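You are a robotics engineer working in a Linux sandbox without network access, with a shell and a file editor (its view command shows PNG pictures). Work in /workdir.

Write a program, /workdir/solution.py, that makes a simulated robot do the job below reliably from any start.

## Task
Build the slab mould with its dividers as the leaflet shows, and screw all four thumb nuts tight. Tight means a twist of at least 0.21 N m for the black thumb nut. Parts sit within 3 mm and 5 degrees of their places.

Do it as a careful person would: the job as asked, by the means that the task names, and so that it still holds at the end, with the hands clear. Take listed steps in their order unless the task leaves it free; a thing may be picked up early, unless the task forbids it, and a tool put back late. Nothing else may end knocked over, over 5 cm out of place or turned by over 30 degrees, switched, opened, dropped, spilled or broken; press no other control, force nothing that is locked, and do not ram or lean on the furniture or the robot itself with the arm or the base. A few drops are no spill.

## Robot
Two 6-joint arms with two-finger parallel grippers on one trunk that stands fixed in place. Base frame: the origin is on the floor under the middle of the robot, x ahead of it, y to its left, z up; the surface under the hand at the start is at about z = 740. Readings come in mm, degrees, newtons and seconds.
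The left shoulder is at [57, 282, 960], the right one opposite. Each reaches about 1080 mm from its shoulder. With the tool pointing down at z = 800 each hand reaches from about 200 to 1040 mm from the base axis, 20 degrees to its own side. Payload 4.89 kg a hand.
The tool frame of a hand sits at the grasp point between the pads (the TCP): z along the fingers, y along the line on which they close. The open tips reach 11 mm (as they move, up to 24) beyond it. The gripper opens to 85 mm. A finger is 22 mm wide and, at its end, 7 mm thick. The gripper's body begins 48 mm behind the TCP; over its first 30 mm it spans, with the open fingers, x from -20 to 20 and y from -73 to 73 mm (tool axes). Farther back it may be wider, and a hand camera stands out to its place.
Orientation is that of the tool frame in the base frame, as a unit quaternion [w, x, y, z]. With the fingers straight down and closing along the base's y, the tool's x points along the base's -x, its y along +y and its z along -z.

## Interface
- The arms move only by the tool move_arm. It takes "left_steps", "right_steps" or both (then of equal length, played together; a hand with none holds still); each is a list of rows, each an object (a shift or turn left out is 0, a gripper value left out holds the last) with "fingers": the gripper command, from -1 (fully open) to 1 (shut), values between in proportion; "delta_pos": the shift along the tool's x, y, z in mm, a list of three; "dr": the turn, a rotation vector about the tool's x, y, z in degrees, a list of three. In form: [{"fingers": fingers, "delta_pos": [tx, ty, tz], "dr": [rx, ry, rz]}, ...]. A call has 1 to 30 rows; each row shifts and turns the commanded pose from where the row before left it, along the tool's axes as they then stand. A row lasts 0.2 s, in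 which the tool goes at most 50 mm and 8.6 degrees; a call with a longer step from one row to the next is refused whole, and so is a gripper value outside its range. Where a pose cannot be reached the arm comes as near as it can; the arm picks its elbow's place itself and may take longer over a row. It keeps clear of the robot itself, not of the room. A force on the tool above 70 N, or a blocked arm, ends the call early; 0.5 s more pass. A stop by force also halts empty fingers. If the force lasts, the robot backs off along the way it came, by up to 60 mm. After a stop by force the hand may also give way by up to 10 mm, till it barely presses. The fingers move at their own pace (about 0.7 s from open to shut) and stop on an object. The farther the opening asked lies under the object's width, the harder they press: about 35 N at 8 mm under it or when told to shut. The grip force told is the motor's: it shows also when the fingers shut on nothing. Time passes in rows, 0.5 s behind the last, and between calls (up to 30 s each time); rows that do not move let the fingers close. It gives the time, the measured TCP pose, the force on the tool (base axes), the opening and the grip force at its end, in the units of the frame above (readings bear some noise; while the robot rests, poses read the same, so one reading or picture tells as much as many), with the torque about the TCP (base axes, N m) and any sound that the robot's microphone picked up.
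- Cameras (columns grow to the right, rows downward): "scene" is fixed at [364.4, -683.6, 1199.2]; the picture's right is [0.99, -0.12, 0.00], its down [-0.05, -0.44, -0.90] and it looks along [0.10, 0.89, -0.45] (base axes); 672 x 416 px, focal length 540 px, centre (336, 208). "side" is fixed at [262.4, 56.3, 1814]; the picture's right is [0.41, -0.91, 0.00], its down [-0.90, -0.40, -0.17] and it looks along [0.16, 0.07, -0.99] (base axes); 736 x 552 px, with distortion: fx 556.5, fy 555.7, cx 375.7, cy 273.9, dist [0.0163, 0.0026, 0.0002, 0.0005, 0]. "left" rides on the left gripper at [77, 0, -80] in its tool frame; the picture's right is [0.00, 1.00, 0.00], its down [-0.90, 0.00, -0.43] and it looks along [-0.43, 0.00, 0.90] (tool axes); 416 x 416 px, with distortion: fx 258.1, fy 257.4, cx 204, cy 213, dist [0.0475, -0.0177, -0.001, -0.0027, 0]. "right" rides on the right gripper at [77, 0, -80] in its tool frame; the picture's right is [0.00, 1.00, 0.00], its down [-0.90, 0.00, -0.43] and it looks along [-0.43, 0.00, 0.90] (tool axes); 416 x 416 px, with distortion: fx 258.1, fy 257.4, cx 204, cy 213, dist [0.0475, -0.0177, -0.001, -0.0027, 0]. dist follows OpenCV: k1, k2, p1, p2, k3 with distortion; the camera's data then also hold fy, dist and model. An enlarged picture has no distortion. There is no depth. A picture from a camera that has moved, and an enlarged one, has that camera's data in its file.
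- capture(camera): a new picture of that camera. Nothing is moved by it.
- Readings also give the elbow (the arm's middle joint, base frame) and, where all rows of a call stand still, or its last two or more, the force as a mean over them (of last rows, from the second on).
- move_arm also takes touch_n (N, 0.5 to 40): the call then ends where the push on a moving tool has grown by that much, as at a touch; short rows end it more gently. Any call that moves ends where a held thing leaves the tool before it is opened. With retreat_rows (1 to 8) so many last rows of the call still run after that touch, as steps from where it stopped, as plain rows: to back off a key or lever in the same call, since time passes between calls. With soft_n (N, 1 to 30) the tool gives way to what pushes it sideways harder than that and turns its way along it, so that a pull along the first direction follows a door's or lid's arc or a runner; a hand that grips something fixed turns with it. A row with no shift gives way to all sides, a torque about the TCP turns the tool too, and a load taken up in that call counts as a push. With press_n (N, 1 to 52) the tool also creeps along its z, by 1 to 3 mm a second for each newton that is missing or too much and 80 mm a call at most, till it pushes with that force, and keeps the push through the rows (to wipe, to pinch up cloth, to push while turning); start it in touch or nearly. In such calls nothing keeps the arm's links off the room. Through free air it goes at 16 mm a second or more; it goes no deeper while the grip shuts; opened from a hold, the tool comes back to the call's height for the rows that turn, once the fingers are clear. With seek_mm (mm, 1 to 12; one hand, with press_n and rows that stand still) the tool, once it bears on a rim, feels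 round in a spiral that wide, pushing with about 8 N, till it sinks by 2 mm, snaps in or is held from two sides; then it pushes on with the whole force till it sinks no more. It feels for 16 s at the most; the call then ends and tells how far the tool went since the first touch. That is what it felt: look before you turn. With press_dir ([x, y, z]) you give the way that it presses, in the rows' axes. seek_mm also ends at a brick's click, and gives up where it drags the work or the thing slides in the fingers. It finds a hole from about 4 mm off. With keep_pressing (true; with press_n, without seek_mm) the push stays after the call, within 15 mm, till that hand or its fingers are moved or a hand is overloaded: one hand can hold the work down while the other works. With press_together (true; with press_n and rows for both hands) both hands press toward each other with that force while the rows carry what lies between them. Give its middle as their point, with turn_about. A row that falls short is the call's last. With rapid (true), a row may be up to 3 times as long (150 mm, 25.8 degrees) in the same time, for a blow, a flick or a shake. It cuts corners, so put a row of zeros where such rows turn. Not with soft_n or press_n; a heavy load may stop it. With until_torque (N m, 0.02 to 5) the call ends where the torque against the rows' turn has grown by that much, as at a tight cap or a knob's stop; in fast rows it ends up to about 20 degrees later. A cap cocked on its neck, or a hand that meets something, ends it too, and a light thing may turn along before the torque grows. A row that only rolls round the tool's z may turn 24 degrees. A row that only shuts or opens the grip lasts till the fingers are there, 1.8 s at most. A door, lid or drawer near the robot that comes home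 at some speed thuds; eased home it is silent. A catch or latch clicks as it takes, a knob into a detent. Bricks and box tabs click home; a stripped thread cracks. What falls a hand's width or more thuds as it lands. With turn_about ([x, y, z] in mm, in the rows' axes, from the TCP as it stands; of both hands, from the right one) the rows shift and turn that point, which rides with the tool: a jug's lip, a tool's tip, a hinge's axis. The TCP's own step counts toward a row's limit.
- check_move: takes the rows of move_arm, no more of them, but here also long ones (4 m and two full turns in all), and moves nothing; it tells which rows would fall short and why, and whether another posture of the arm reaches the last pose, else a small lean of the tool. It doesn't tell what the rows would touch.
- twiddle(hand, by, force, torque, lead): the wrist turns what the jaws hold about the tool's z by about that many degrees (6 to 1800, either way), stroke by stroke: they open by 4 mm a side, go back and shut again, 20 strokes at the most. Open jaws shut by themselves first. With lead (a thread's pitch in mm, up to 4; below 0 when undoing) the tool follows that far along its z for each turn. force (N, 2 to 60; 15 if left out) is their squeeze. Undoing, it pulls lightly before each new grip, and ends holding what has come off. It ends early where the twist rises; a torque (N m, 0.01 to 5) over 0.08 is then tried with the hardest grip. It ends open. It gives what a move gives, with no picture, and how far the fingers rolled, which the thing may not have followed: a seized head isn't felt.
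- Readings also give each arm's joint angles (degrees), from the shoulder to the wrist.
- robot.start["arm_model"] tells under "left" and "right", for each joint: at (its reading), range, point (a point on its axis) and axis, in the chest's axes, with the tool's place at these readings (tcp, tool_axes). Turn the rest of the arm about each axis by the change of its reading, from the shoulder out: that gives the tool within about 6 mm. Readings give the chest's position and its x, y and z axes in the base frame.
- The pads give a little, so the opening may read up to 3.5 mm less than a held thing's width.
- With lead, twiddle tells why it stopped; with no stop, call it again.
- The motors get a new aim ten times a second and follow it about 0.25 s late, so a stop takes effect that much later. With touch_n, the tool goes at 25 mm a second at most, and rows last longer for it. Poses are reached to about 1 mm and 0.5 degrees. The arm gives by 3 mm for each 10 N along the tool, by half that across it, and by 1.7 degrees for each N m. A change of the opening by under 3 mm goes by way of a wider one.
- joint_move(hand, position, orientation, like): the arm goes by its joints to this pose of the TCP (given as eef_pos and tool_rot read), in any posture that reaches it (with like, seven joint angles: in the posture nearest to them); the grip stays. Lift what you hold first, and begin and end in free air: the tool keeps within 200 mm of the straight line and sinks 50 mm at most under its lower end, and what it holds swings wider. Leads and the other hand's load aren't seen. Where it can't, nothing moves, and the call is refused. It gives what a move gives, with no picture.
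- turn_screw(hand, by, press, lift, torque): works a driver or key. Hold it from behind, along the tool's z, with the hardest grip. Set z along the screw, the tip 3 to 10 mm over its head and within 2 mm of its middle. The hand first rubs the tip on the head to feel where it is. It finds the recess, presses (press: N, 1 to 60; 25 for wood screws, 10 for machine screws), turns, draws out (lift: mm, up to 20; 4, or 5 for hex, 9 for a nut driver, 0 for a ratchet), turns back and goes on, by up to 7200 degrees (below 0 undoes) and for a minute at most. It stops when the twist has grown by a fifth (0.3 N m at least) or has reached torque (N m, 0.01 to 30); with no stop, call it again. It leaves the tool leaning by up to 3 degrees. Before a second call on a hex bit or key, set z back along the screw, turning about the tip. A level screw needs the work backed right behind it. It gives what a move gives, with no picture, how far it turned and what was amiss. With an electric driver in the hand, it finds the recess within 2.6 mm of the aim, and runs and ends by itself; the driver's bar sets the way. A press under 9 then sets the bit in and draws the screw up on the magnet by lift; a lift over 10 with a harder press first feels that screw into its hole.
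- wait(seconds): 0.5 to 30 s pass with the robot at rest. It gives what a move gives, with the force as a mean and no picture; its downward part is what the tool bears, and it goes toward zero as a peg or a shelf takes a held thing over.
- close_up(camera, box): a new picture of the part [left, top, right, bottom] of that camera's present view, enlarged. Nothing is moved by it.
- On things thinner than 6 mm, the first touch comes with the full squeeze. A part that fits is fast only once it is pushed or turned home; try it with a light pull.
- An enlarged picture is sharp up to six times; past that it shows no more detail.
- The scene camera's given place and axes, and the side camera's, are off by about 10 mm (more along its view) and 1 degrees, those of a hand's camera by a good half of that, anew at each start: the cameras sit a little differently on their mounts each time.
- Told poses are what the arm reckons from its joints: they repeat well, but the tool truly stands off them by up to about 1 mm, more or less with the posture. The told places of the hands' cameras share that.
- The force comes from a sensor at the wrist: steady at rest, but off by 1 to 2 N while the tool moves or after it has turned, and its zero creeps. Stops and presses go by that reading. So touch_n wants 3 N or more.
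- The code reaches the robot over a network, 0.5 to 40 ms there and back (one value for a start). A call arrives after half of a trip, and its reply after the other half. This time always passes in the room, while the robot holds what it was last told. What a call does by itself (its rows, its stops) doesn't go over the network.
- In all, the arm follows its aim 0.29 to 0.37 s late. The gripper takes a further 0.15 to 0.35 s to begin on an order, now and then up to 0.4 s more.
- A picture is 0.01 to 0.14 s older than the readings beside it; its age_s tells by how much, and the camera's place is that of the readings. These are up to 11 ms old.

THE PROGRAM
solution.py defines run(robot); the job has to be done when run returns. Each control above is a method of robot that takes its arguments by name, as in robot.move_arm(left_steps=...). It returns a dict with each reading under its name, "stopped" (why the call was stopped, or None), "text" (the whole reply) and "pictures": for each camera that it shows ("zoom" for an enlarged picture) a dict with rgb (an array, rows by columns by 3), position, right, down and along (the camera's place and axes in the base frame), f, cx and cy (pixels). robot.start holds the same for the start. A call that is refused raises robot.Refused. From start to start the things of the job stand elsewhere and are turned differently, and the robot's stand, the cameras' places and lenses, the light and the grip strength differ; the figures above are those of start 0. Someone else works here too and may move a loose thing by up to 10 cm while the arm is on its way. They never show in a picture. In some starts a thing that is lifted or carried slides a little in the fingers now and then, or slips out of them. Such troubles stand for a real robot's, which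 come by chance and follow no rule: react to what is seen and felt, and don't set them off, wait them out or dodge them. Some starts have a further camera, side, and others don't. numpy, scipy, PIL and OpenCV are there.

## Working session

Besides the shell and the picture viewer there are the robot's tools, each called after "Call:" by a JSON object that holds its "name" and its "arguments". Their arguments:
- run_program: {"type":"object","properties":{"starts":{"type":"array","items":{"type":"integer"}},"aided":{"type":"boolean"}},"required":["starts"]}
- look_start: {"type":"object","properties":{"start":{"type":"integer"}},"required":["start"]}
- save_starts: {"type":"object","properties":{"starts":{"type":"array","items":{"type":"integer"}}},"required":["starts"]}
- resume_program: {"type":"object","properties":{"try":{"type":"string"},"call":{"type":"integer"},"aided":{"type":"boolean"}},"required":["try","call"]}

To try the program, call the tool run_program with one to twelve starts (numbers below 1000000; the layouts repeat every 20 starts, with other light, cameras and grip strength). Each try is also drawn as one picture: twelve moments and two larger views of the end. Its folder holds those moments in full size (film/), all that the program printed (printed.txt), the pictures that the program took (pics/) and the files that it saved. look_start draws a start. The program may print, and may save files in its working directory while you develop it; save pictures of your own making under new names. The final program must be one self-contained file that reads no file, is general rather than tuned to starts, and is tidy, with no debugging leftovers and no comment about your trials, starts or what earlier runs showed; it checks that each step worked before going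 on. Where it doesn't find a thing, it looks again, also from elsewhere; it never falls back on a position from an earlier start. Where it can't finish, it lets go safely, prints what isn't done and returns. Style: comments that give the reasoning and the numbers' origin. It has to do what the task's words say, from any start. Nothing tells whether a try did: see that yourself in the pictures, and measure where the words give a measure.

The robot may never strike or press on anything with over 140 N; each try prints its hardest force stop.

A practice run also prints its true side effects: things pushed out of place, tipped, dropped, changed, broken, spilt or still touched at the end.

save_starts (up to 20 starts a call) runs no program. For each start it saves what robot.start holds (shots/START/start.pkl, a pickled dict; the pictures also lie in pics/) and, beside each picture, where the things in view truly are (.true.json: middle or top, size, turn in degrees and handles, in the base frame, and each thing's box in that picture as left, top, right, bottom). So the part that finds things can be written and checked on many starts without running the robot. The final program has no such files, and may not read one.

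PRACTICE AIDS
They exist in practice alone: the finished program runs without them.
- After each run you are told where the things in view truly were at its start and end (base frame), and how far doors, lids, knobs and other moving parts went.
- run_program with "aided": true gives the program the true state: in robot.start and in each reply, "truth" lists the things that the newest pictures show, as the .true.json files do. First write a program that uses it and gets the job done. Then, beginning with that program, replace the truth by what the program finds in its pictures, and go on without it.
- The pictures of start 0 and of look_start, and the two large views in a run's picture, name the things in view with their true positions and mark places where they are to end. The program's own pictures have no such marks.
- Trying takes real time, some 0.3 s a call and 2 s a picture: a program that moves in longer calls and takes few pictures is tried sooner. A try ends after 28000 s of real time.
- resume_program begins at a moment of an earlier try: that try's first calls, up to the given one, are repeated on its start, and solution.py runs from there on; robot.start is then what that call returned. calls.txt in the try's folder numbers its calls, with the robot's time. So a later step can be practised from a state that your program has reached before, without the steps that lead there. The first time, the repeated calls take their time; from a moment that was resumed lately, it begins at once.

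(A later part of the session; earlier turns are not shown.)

View /workdir/view/ends.png

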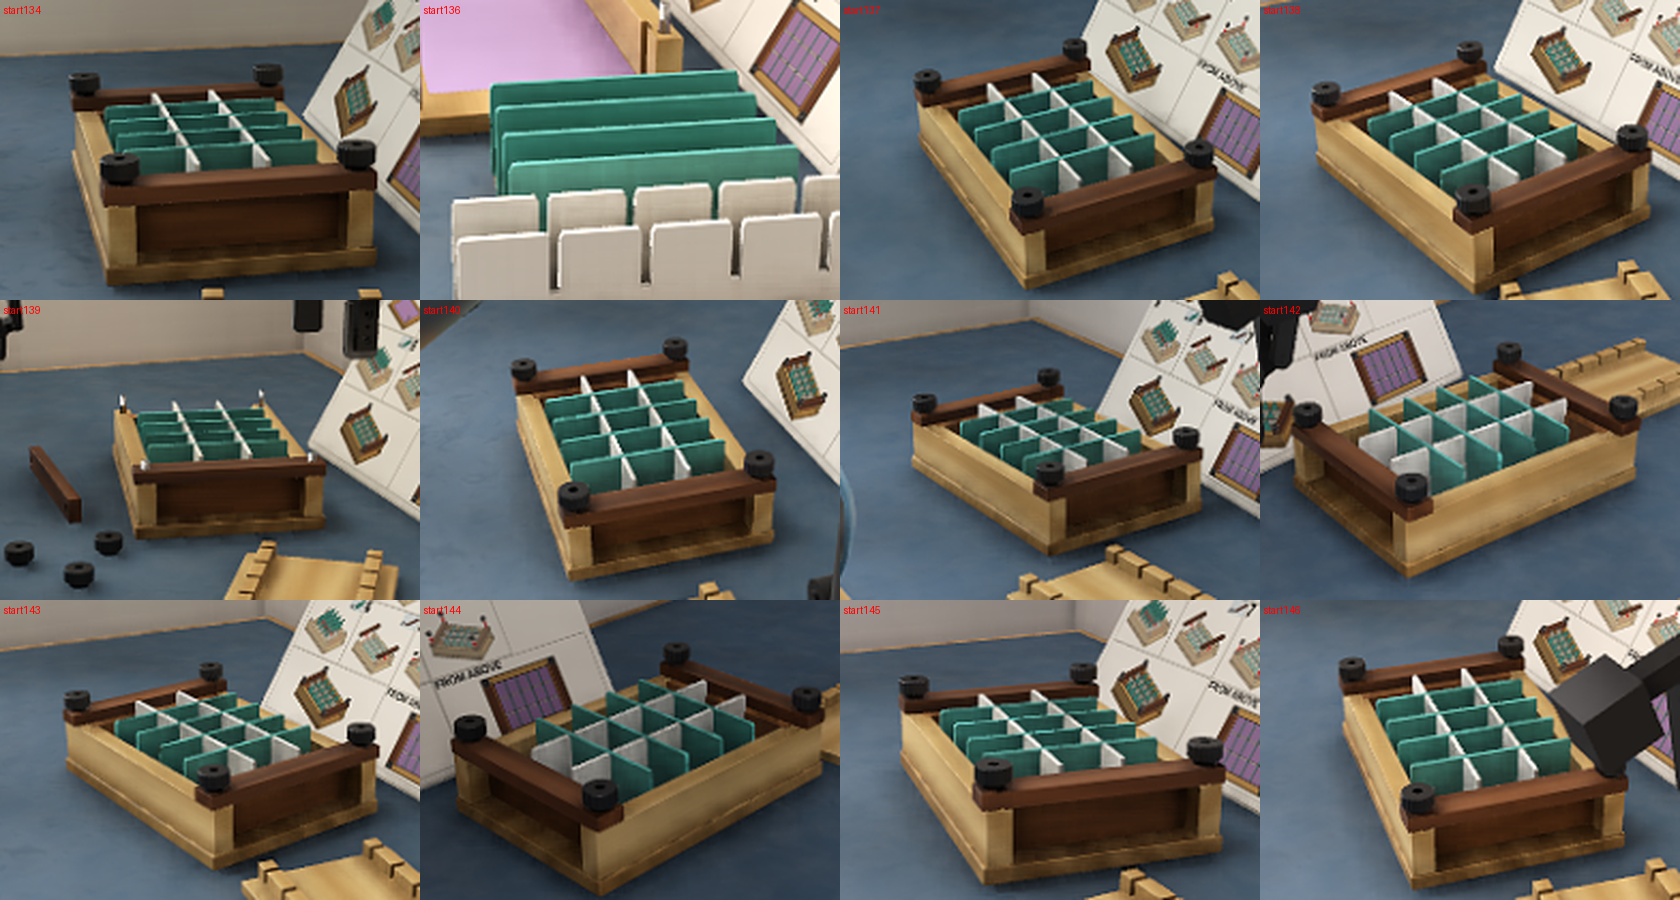

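View /workdir/runs/041_start136/film.png

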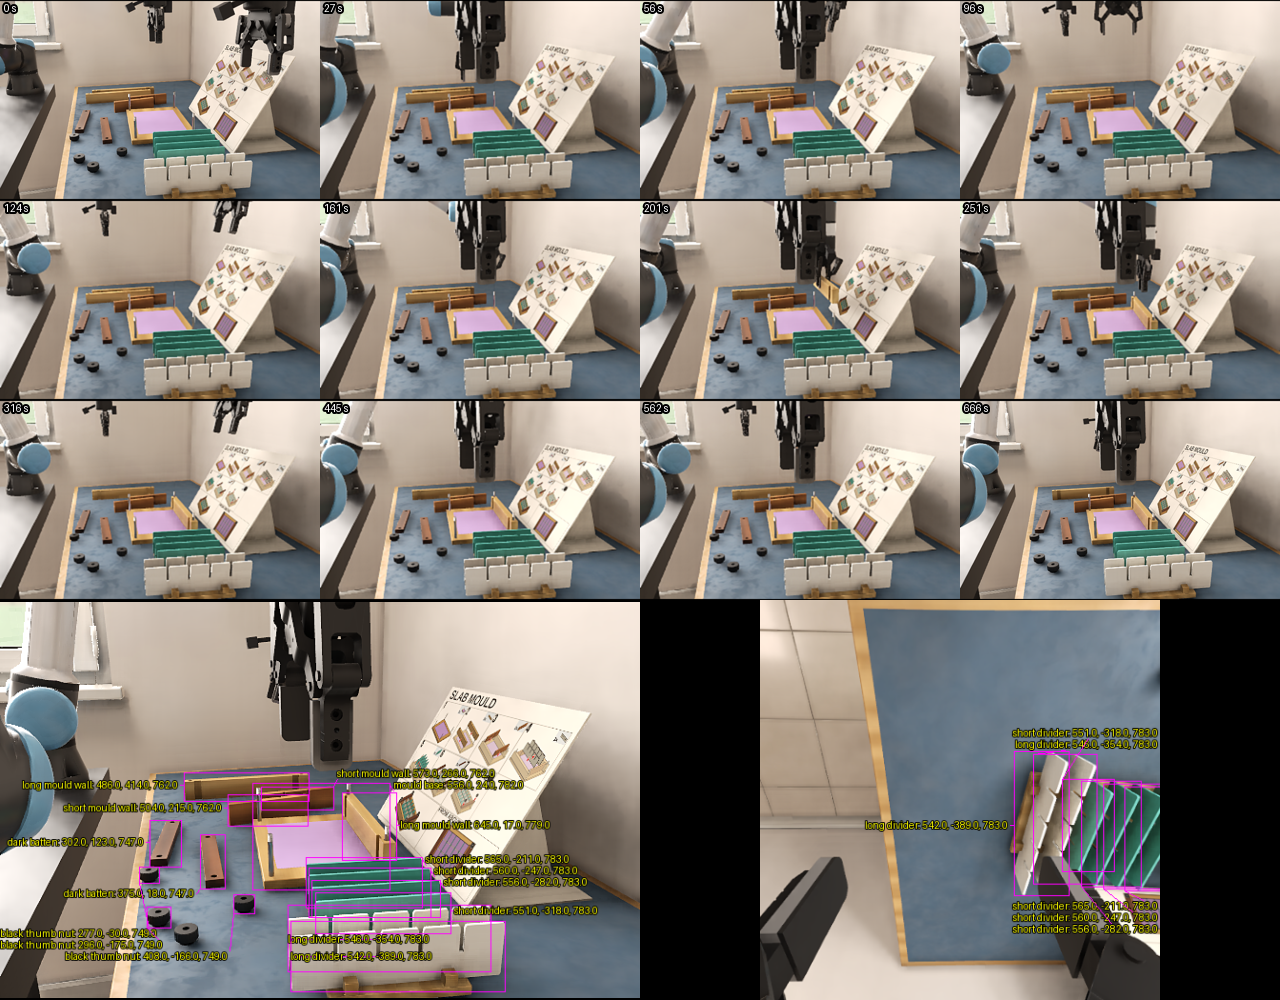

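View /workdir/runs/041_start139/film.png

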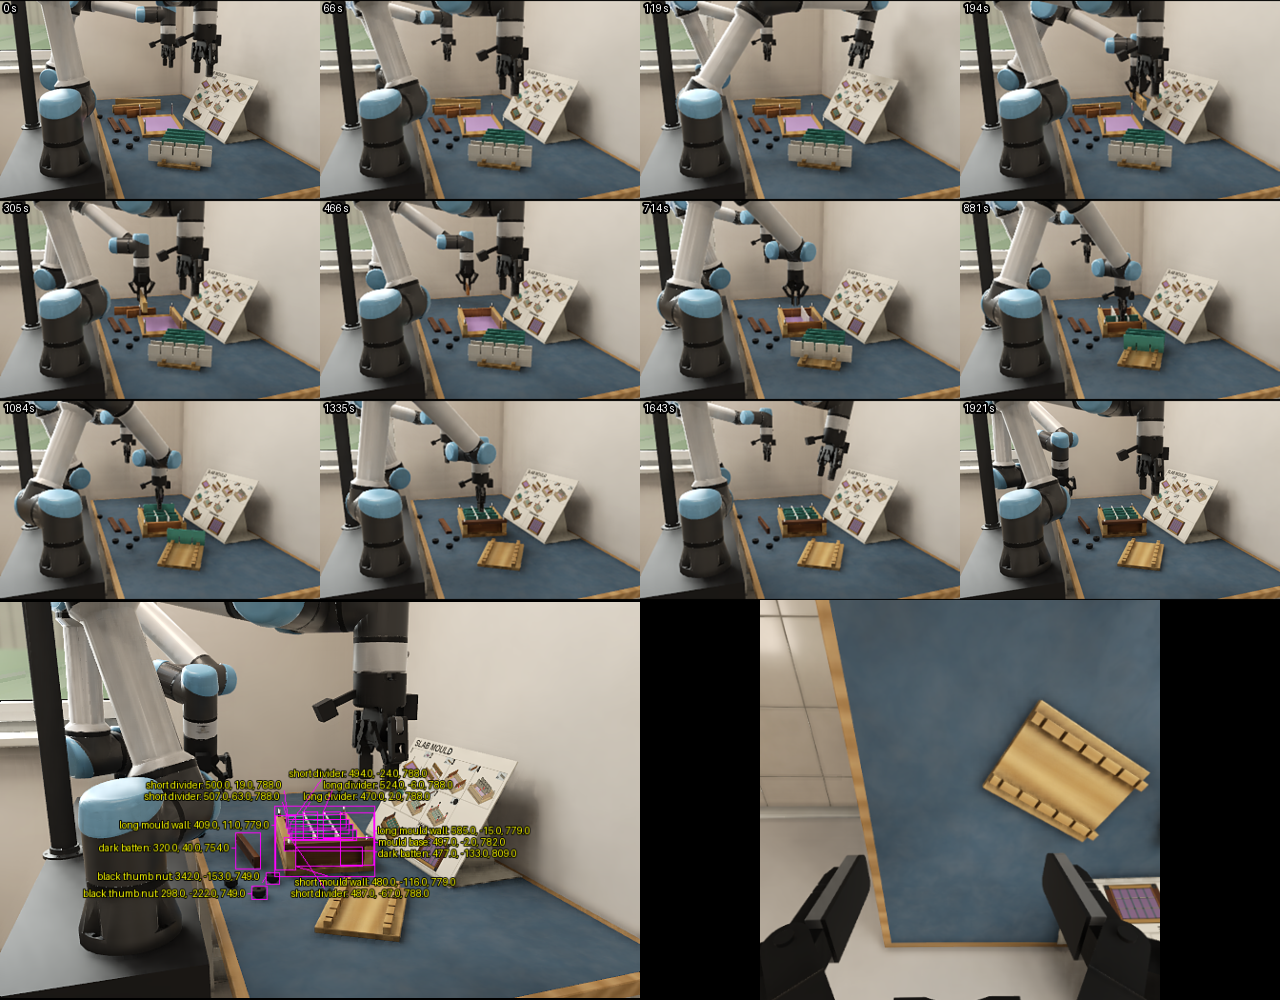

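```bash
cd /workdir/runs/041_start136/pics; python3 ../../../dev/tile.py /workdir/view/t136.png 3 416 366_zoom.png 367_zoom.png 368_zoom.png 390_zoom.png 391_zoom.png 392_zoom.png 472_zoom.png 473_zoom.png 474_zoom.png; cd /workdir; cat src/d_fit.py | sed -n 1,125p; sed -n 58,72p src/c_vision.py
```

```text
# ---------------------------------------------------------------------------- fitting outlines

# Which of a pose's six numbers (shift x, y, z; turn about x, y, z) a fit may change.
SHIFT, LEVEL, LEVEL_AND_HEIGHT = (0, 1), (0, 1, 5), (0, 1, 2, 5)


class Edges:
    """What one view shows across an outline, `reach` to either side of each of its points.

    strength tells, per point and offset, how sharply the colour leaves that of the top face.
    That colour is known by `what` the thing is; with `local`, it is taken from just inside each point.
    """

    def __init__(self, view, frame, outline, what, reach, local):
        points = apply(frame, outline[:, :3])
        camera = view.camera[:3, 3]
        self.pixel = float(np.median(np.linalg.norm(points - camera, axis=1))) / view.focal
        step = max(self.pixel / 2, reach / 80)
        blur = max(1.2 * self.pixel, step)
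        count = int((reach + 3 * blur) / step) + 1
        self.offsets = np.arange(-count, count + 1) * step
        normals = outline[:, 3:] @ frame[:3, :2].T
        lines = points[:, None] + self.offsets[:, None] * normals[:, None]
        sideways = np.cross(normals, frame[:3, 2])[:, None]
        rgb = np.mean([view.colours(lines + s * sideways) for s in (-0.3, 0, 0.3)], axis=0)
        seen = np.isfinite(rgb[:, np.abs(self.offsets) < 4 * blur]).all(axis=(1, 2))
        self.outline, rgb = outline[seen], rgb[seen]
        self.rays = (points[seen] - camera) @ frame[:3, :3]
        self.strength = np.zeros(rgb.shape[:2], np.float32)
        if seen.any():
            like = likeness(rgb, what)
            if local:
                own = rgb[:, self.offsets < -reach].mean(axis=1, keepdims=True)
            else:
                own = np.median(np.nan_to_num(rgb[like >= 0.9 * np.percentile(like, 95)]), axis=0)
            # The difference saturates, so that the top's own edge beats stronger ones beyond it.
            away = 130 * np.tanh(np.linalg.norm(rgb - own, axis=-1) / 130)
            # A chamfer is lit otherwise than the top, so its foot is told by the hue alone.
            chamfered = self.outline[:, 2] < 0
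            away[chamfered] = -130 * ramp(like[chamfered], 0, 0.45)
            away = cv2.GaussianBlur(away, (6 * int(blur / step) + 3, 1), blur / step)
            self.strength = np.nan_to_num(np.gradient(away, axis=1)) * (2.5 * blur / step)     # a step's height
            self.strength[:, np.abs(self.offsets) > reach] = 0

    def levers(self):
        """How far each edge point seems to move along its normal, per mm and degree of the part."""
        normals = self.outline[:, 3:]
        parallax = -np.sum(normals * self.rays[:, :2], axis=1) / self.rays[:, 2]
        shift = np.c_[normals, parallax]
        return np.c_[shift, np.radians(np.cross(self.outline[:, :3], shift))]

    def peaks(self):
        """Each point's strongest edge: its offset, and whether it stands out from the grain."""
        rows = np.arange(len(self.strength))
        best = 1 + self.strength[:, 1:-1].argmax(axis=1)
        before, peak, after = (self.strength[rows, best + k] for k in (-1, 0, 1))
        between = 0.5 * (after - before) / np.maximum(2 * peak - before - after, 1e-6)
        return self.offsets[best] + between * (self.offsets[1] - self.offsets[0]), peak > 12


def vote(edges, search, turns):
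    """The level shift and turn, within `search` mm, that lays the outline on the most edges."""
    cell = search / 12
    span = max(np.abs(e.outline[:, :2]).max() for e in edges)
    grid = np.arange(-12, 13) * cell
    steps = np.array(list(itertools.product(grid, grid, np.degrees(grid[::2] / span) if turns else [0.0])))
    votes = np.zeros(len(steps))
    for e in edges:
        step = e.offsets[1] - e.offsets[0]
        strength = cv2.dilate(np.maximum(e.strength, 0), np.ones((1, int(cell / step) | 1), np.uint8))
        strength += cv2.blur(strength, (int(2 * cell / step) | 1, 1))
        index = np.rint((steps @ e.levers()[:, LEVEL].T - e.offsets[0]) / step).astype(int)
        votes += strength[np.arange(len(strength)), np.clip(index, 0, len(e.offsets) - 1)].sum(axis=1)
    x, y, turn = steps[votes.argmax()]
    return pose(x, y, yaw=turn)


class Fit:
    """The pose at which an outline lies on the edges that the views show.

    With `search`, the guess may be off by that many mm. matches holds, per view, the outline's
    rows that found their edge and that edge's offsets. along and across are the shares that
    did so, of the points in view that fix the part's x and its y.
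    """

    def __init__(self, views, frame, outline, what, free, search=0.0, reach=1.5):
        self.pose, self.matches, self.along, self.across = frame, [], 0.0, 0.0

        def measure(distance, local=False):
            found = [(view, Edges(view, self.pose, outline, what, distance, local)) for view in views]
            return [(view, e) for view, e in found if len(e.outline)]

        if search:
            edges = [e for _, e in measure(1.3 * search)]
            if not edges:
                return
            self.pose = self.pose @ vote(edges, search, 5 in free)
        passes = (reach, False), (reach, False), (max(0.9, reach / 2), True), (max(0.7, reach / 3), True)
        for distance, local in passes:
            found = measure(distance, local)
            if not found:
                return
            levers = np.vstack([e.levers()[:, free] for _, e in found])
            # Bevels make a top face look a little narrower all round; that is fitted as well.
            levers = np.c_[levers, np.ones(len(levers))]
            offsets, clear = map(np.concatenate, zip(*[e.peaks() for _, e in found]))
            pixel = np.concatenate([np.full(len(e.outline), e.pixel) for _, e in found])
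            slack = 0.15 + 0.3 * pixel      # rounded edges, and the picture's resolution
            step = np.zeros(len(free) + 1)
            firmness = np.diag([0.5] * len(free) + [1e6 if 2 in free else 30.0])
            for spread in (6, 4, 2, 1, 1, 1):
                weight = clear / slack ** 2 / (1 + ((offsets - levers @ step) / (spread * slack)) ** 2) ** 2
                normal = levers.T @ (levers * weight[:, None]) + firmness
                step = np.linalg.solve(normal, levers.T @ (weight * offsets))
            full = np.zeros(6)
            full[list(free)] = step[:-1]
            self.growth = step[-1]  #DEV
            before, self.pose = self.pose, self.pose @ nudge(full)
        good = clear & (np.abs(offsets - levers @ step) < 2.5 * slack)
        rows = np.vstack([e.outline for _, e in found])
        lengthwise = np.abs(rows[:, 3]) > 0.7
        self.along = good[lengthwise].sum() / max(lengthwise.sum(), 6)
        self.across = good[~lengthwise].sum() / max(np.sum(~lengthwise), 6)
        spots = apply(before, rows[:, :3] + offsets[:, None] * np.c_[rows[:, 3:], np.zeros(len(rows))])
        owner = np.concatenate([np.full(len(e.outline), k) for k, (_, e) in enumerate(found)])
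    if what in ("liner", "shaded liner"):
        lit = ramp(green, 50, 80) if what == "liner" else ramp(green, 18, 30)
        return ramp(red / green, 1.02, 1.1) * ramp(blue / green, 1.08, 1.18) * lit
    if what is LONG_WALL:
        return wood * ramp(green / red, 0.73, 0.79) * red / 210
    if what is SHORT_WALL:
        return wood * ramp(green / red, 0.82, 0.77) * red / 210
    if what is BATTEN:
        return ramp(red / blue, 1.1, 1.3) * ramp(green / red, 0.86, 0.8) * ramp(red, 215, 180) * ramp(red, 60, 110)
    if what is SHORT_DIVIDER:
        return ramp(green / red, 1.2, 1.4) * ramp(green / blue, 0.92, 0.98) * green / 200
    low, high = np.minimum(np.minimum(red, green), blue), np.maximum(np.maximum(red, green), blue)
    if what is LONG_DIVIDER or what == "white":
        return ramp(low / high, 0.75, 0.85) * low / 220
    return np.maximum(ramp(low / high, 0.76, 0.86) * ramp(high, 150, 120), ramp(high, 40, 28)) * (high > 1)
```

View /workdir/view/t136.png

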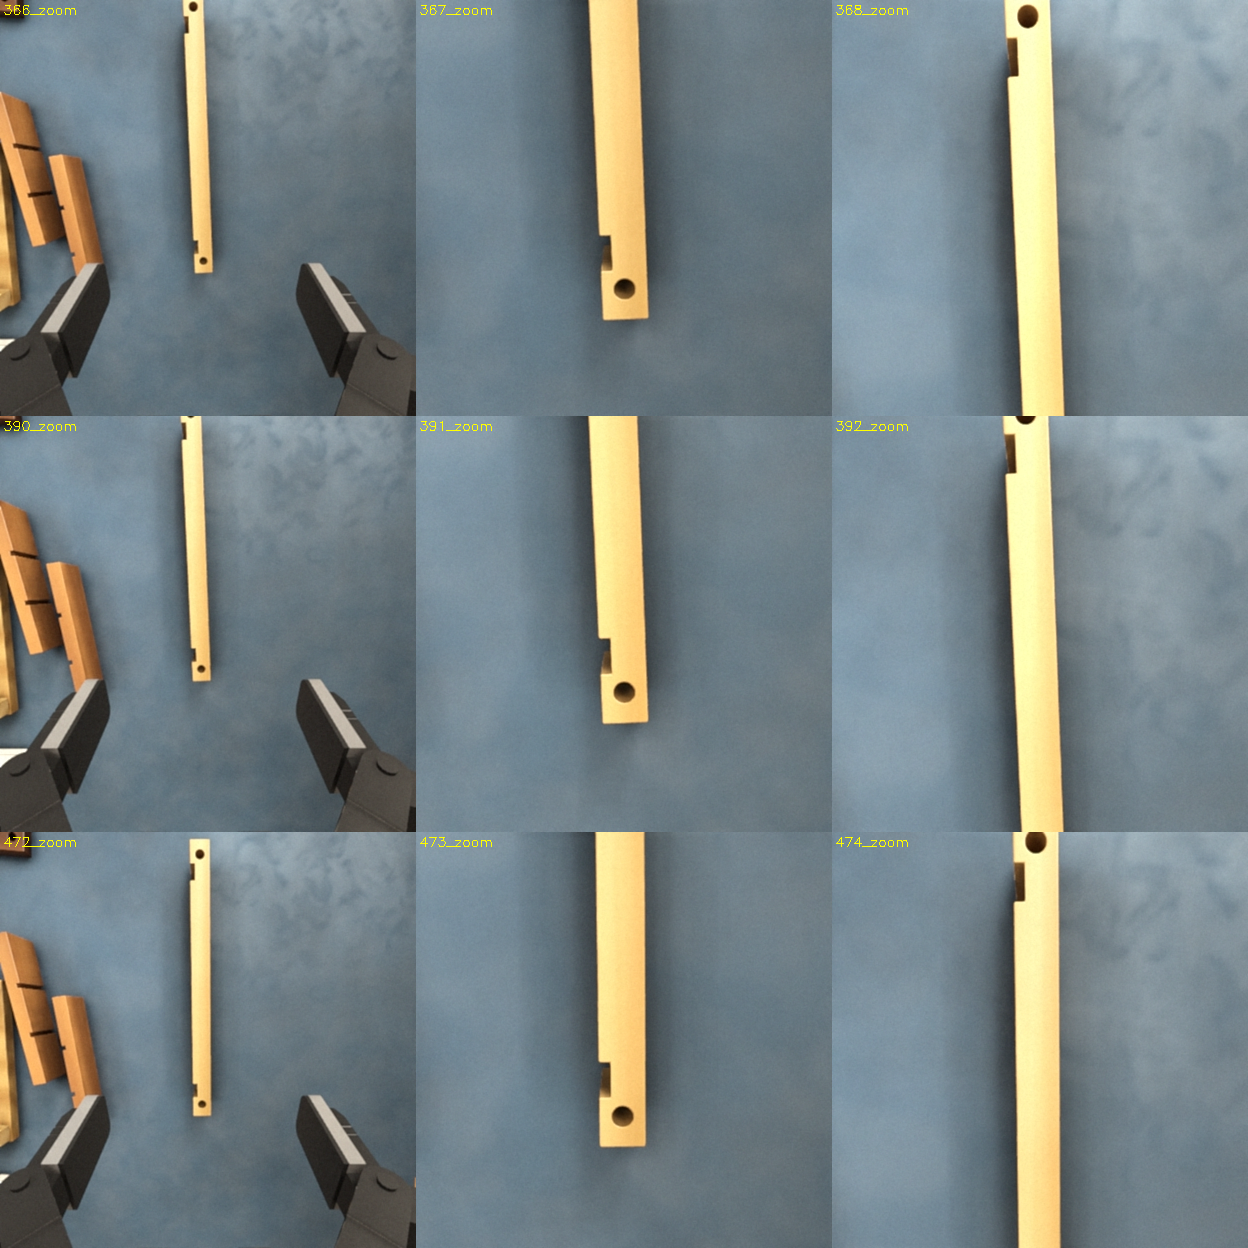

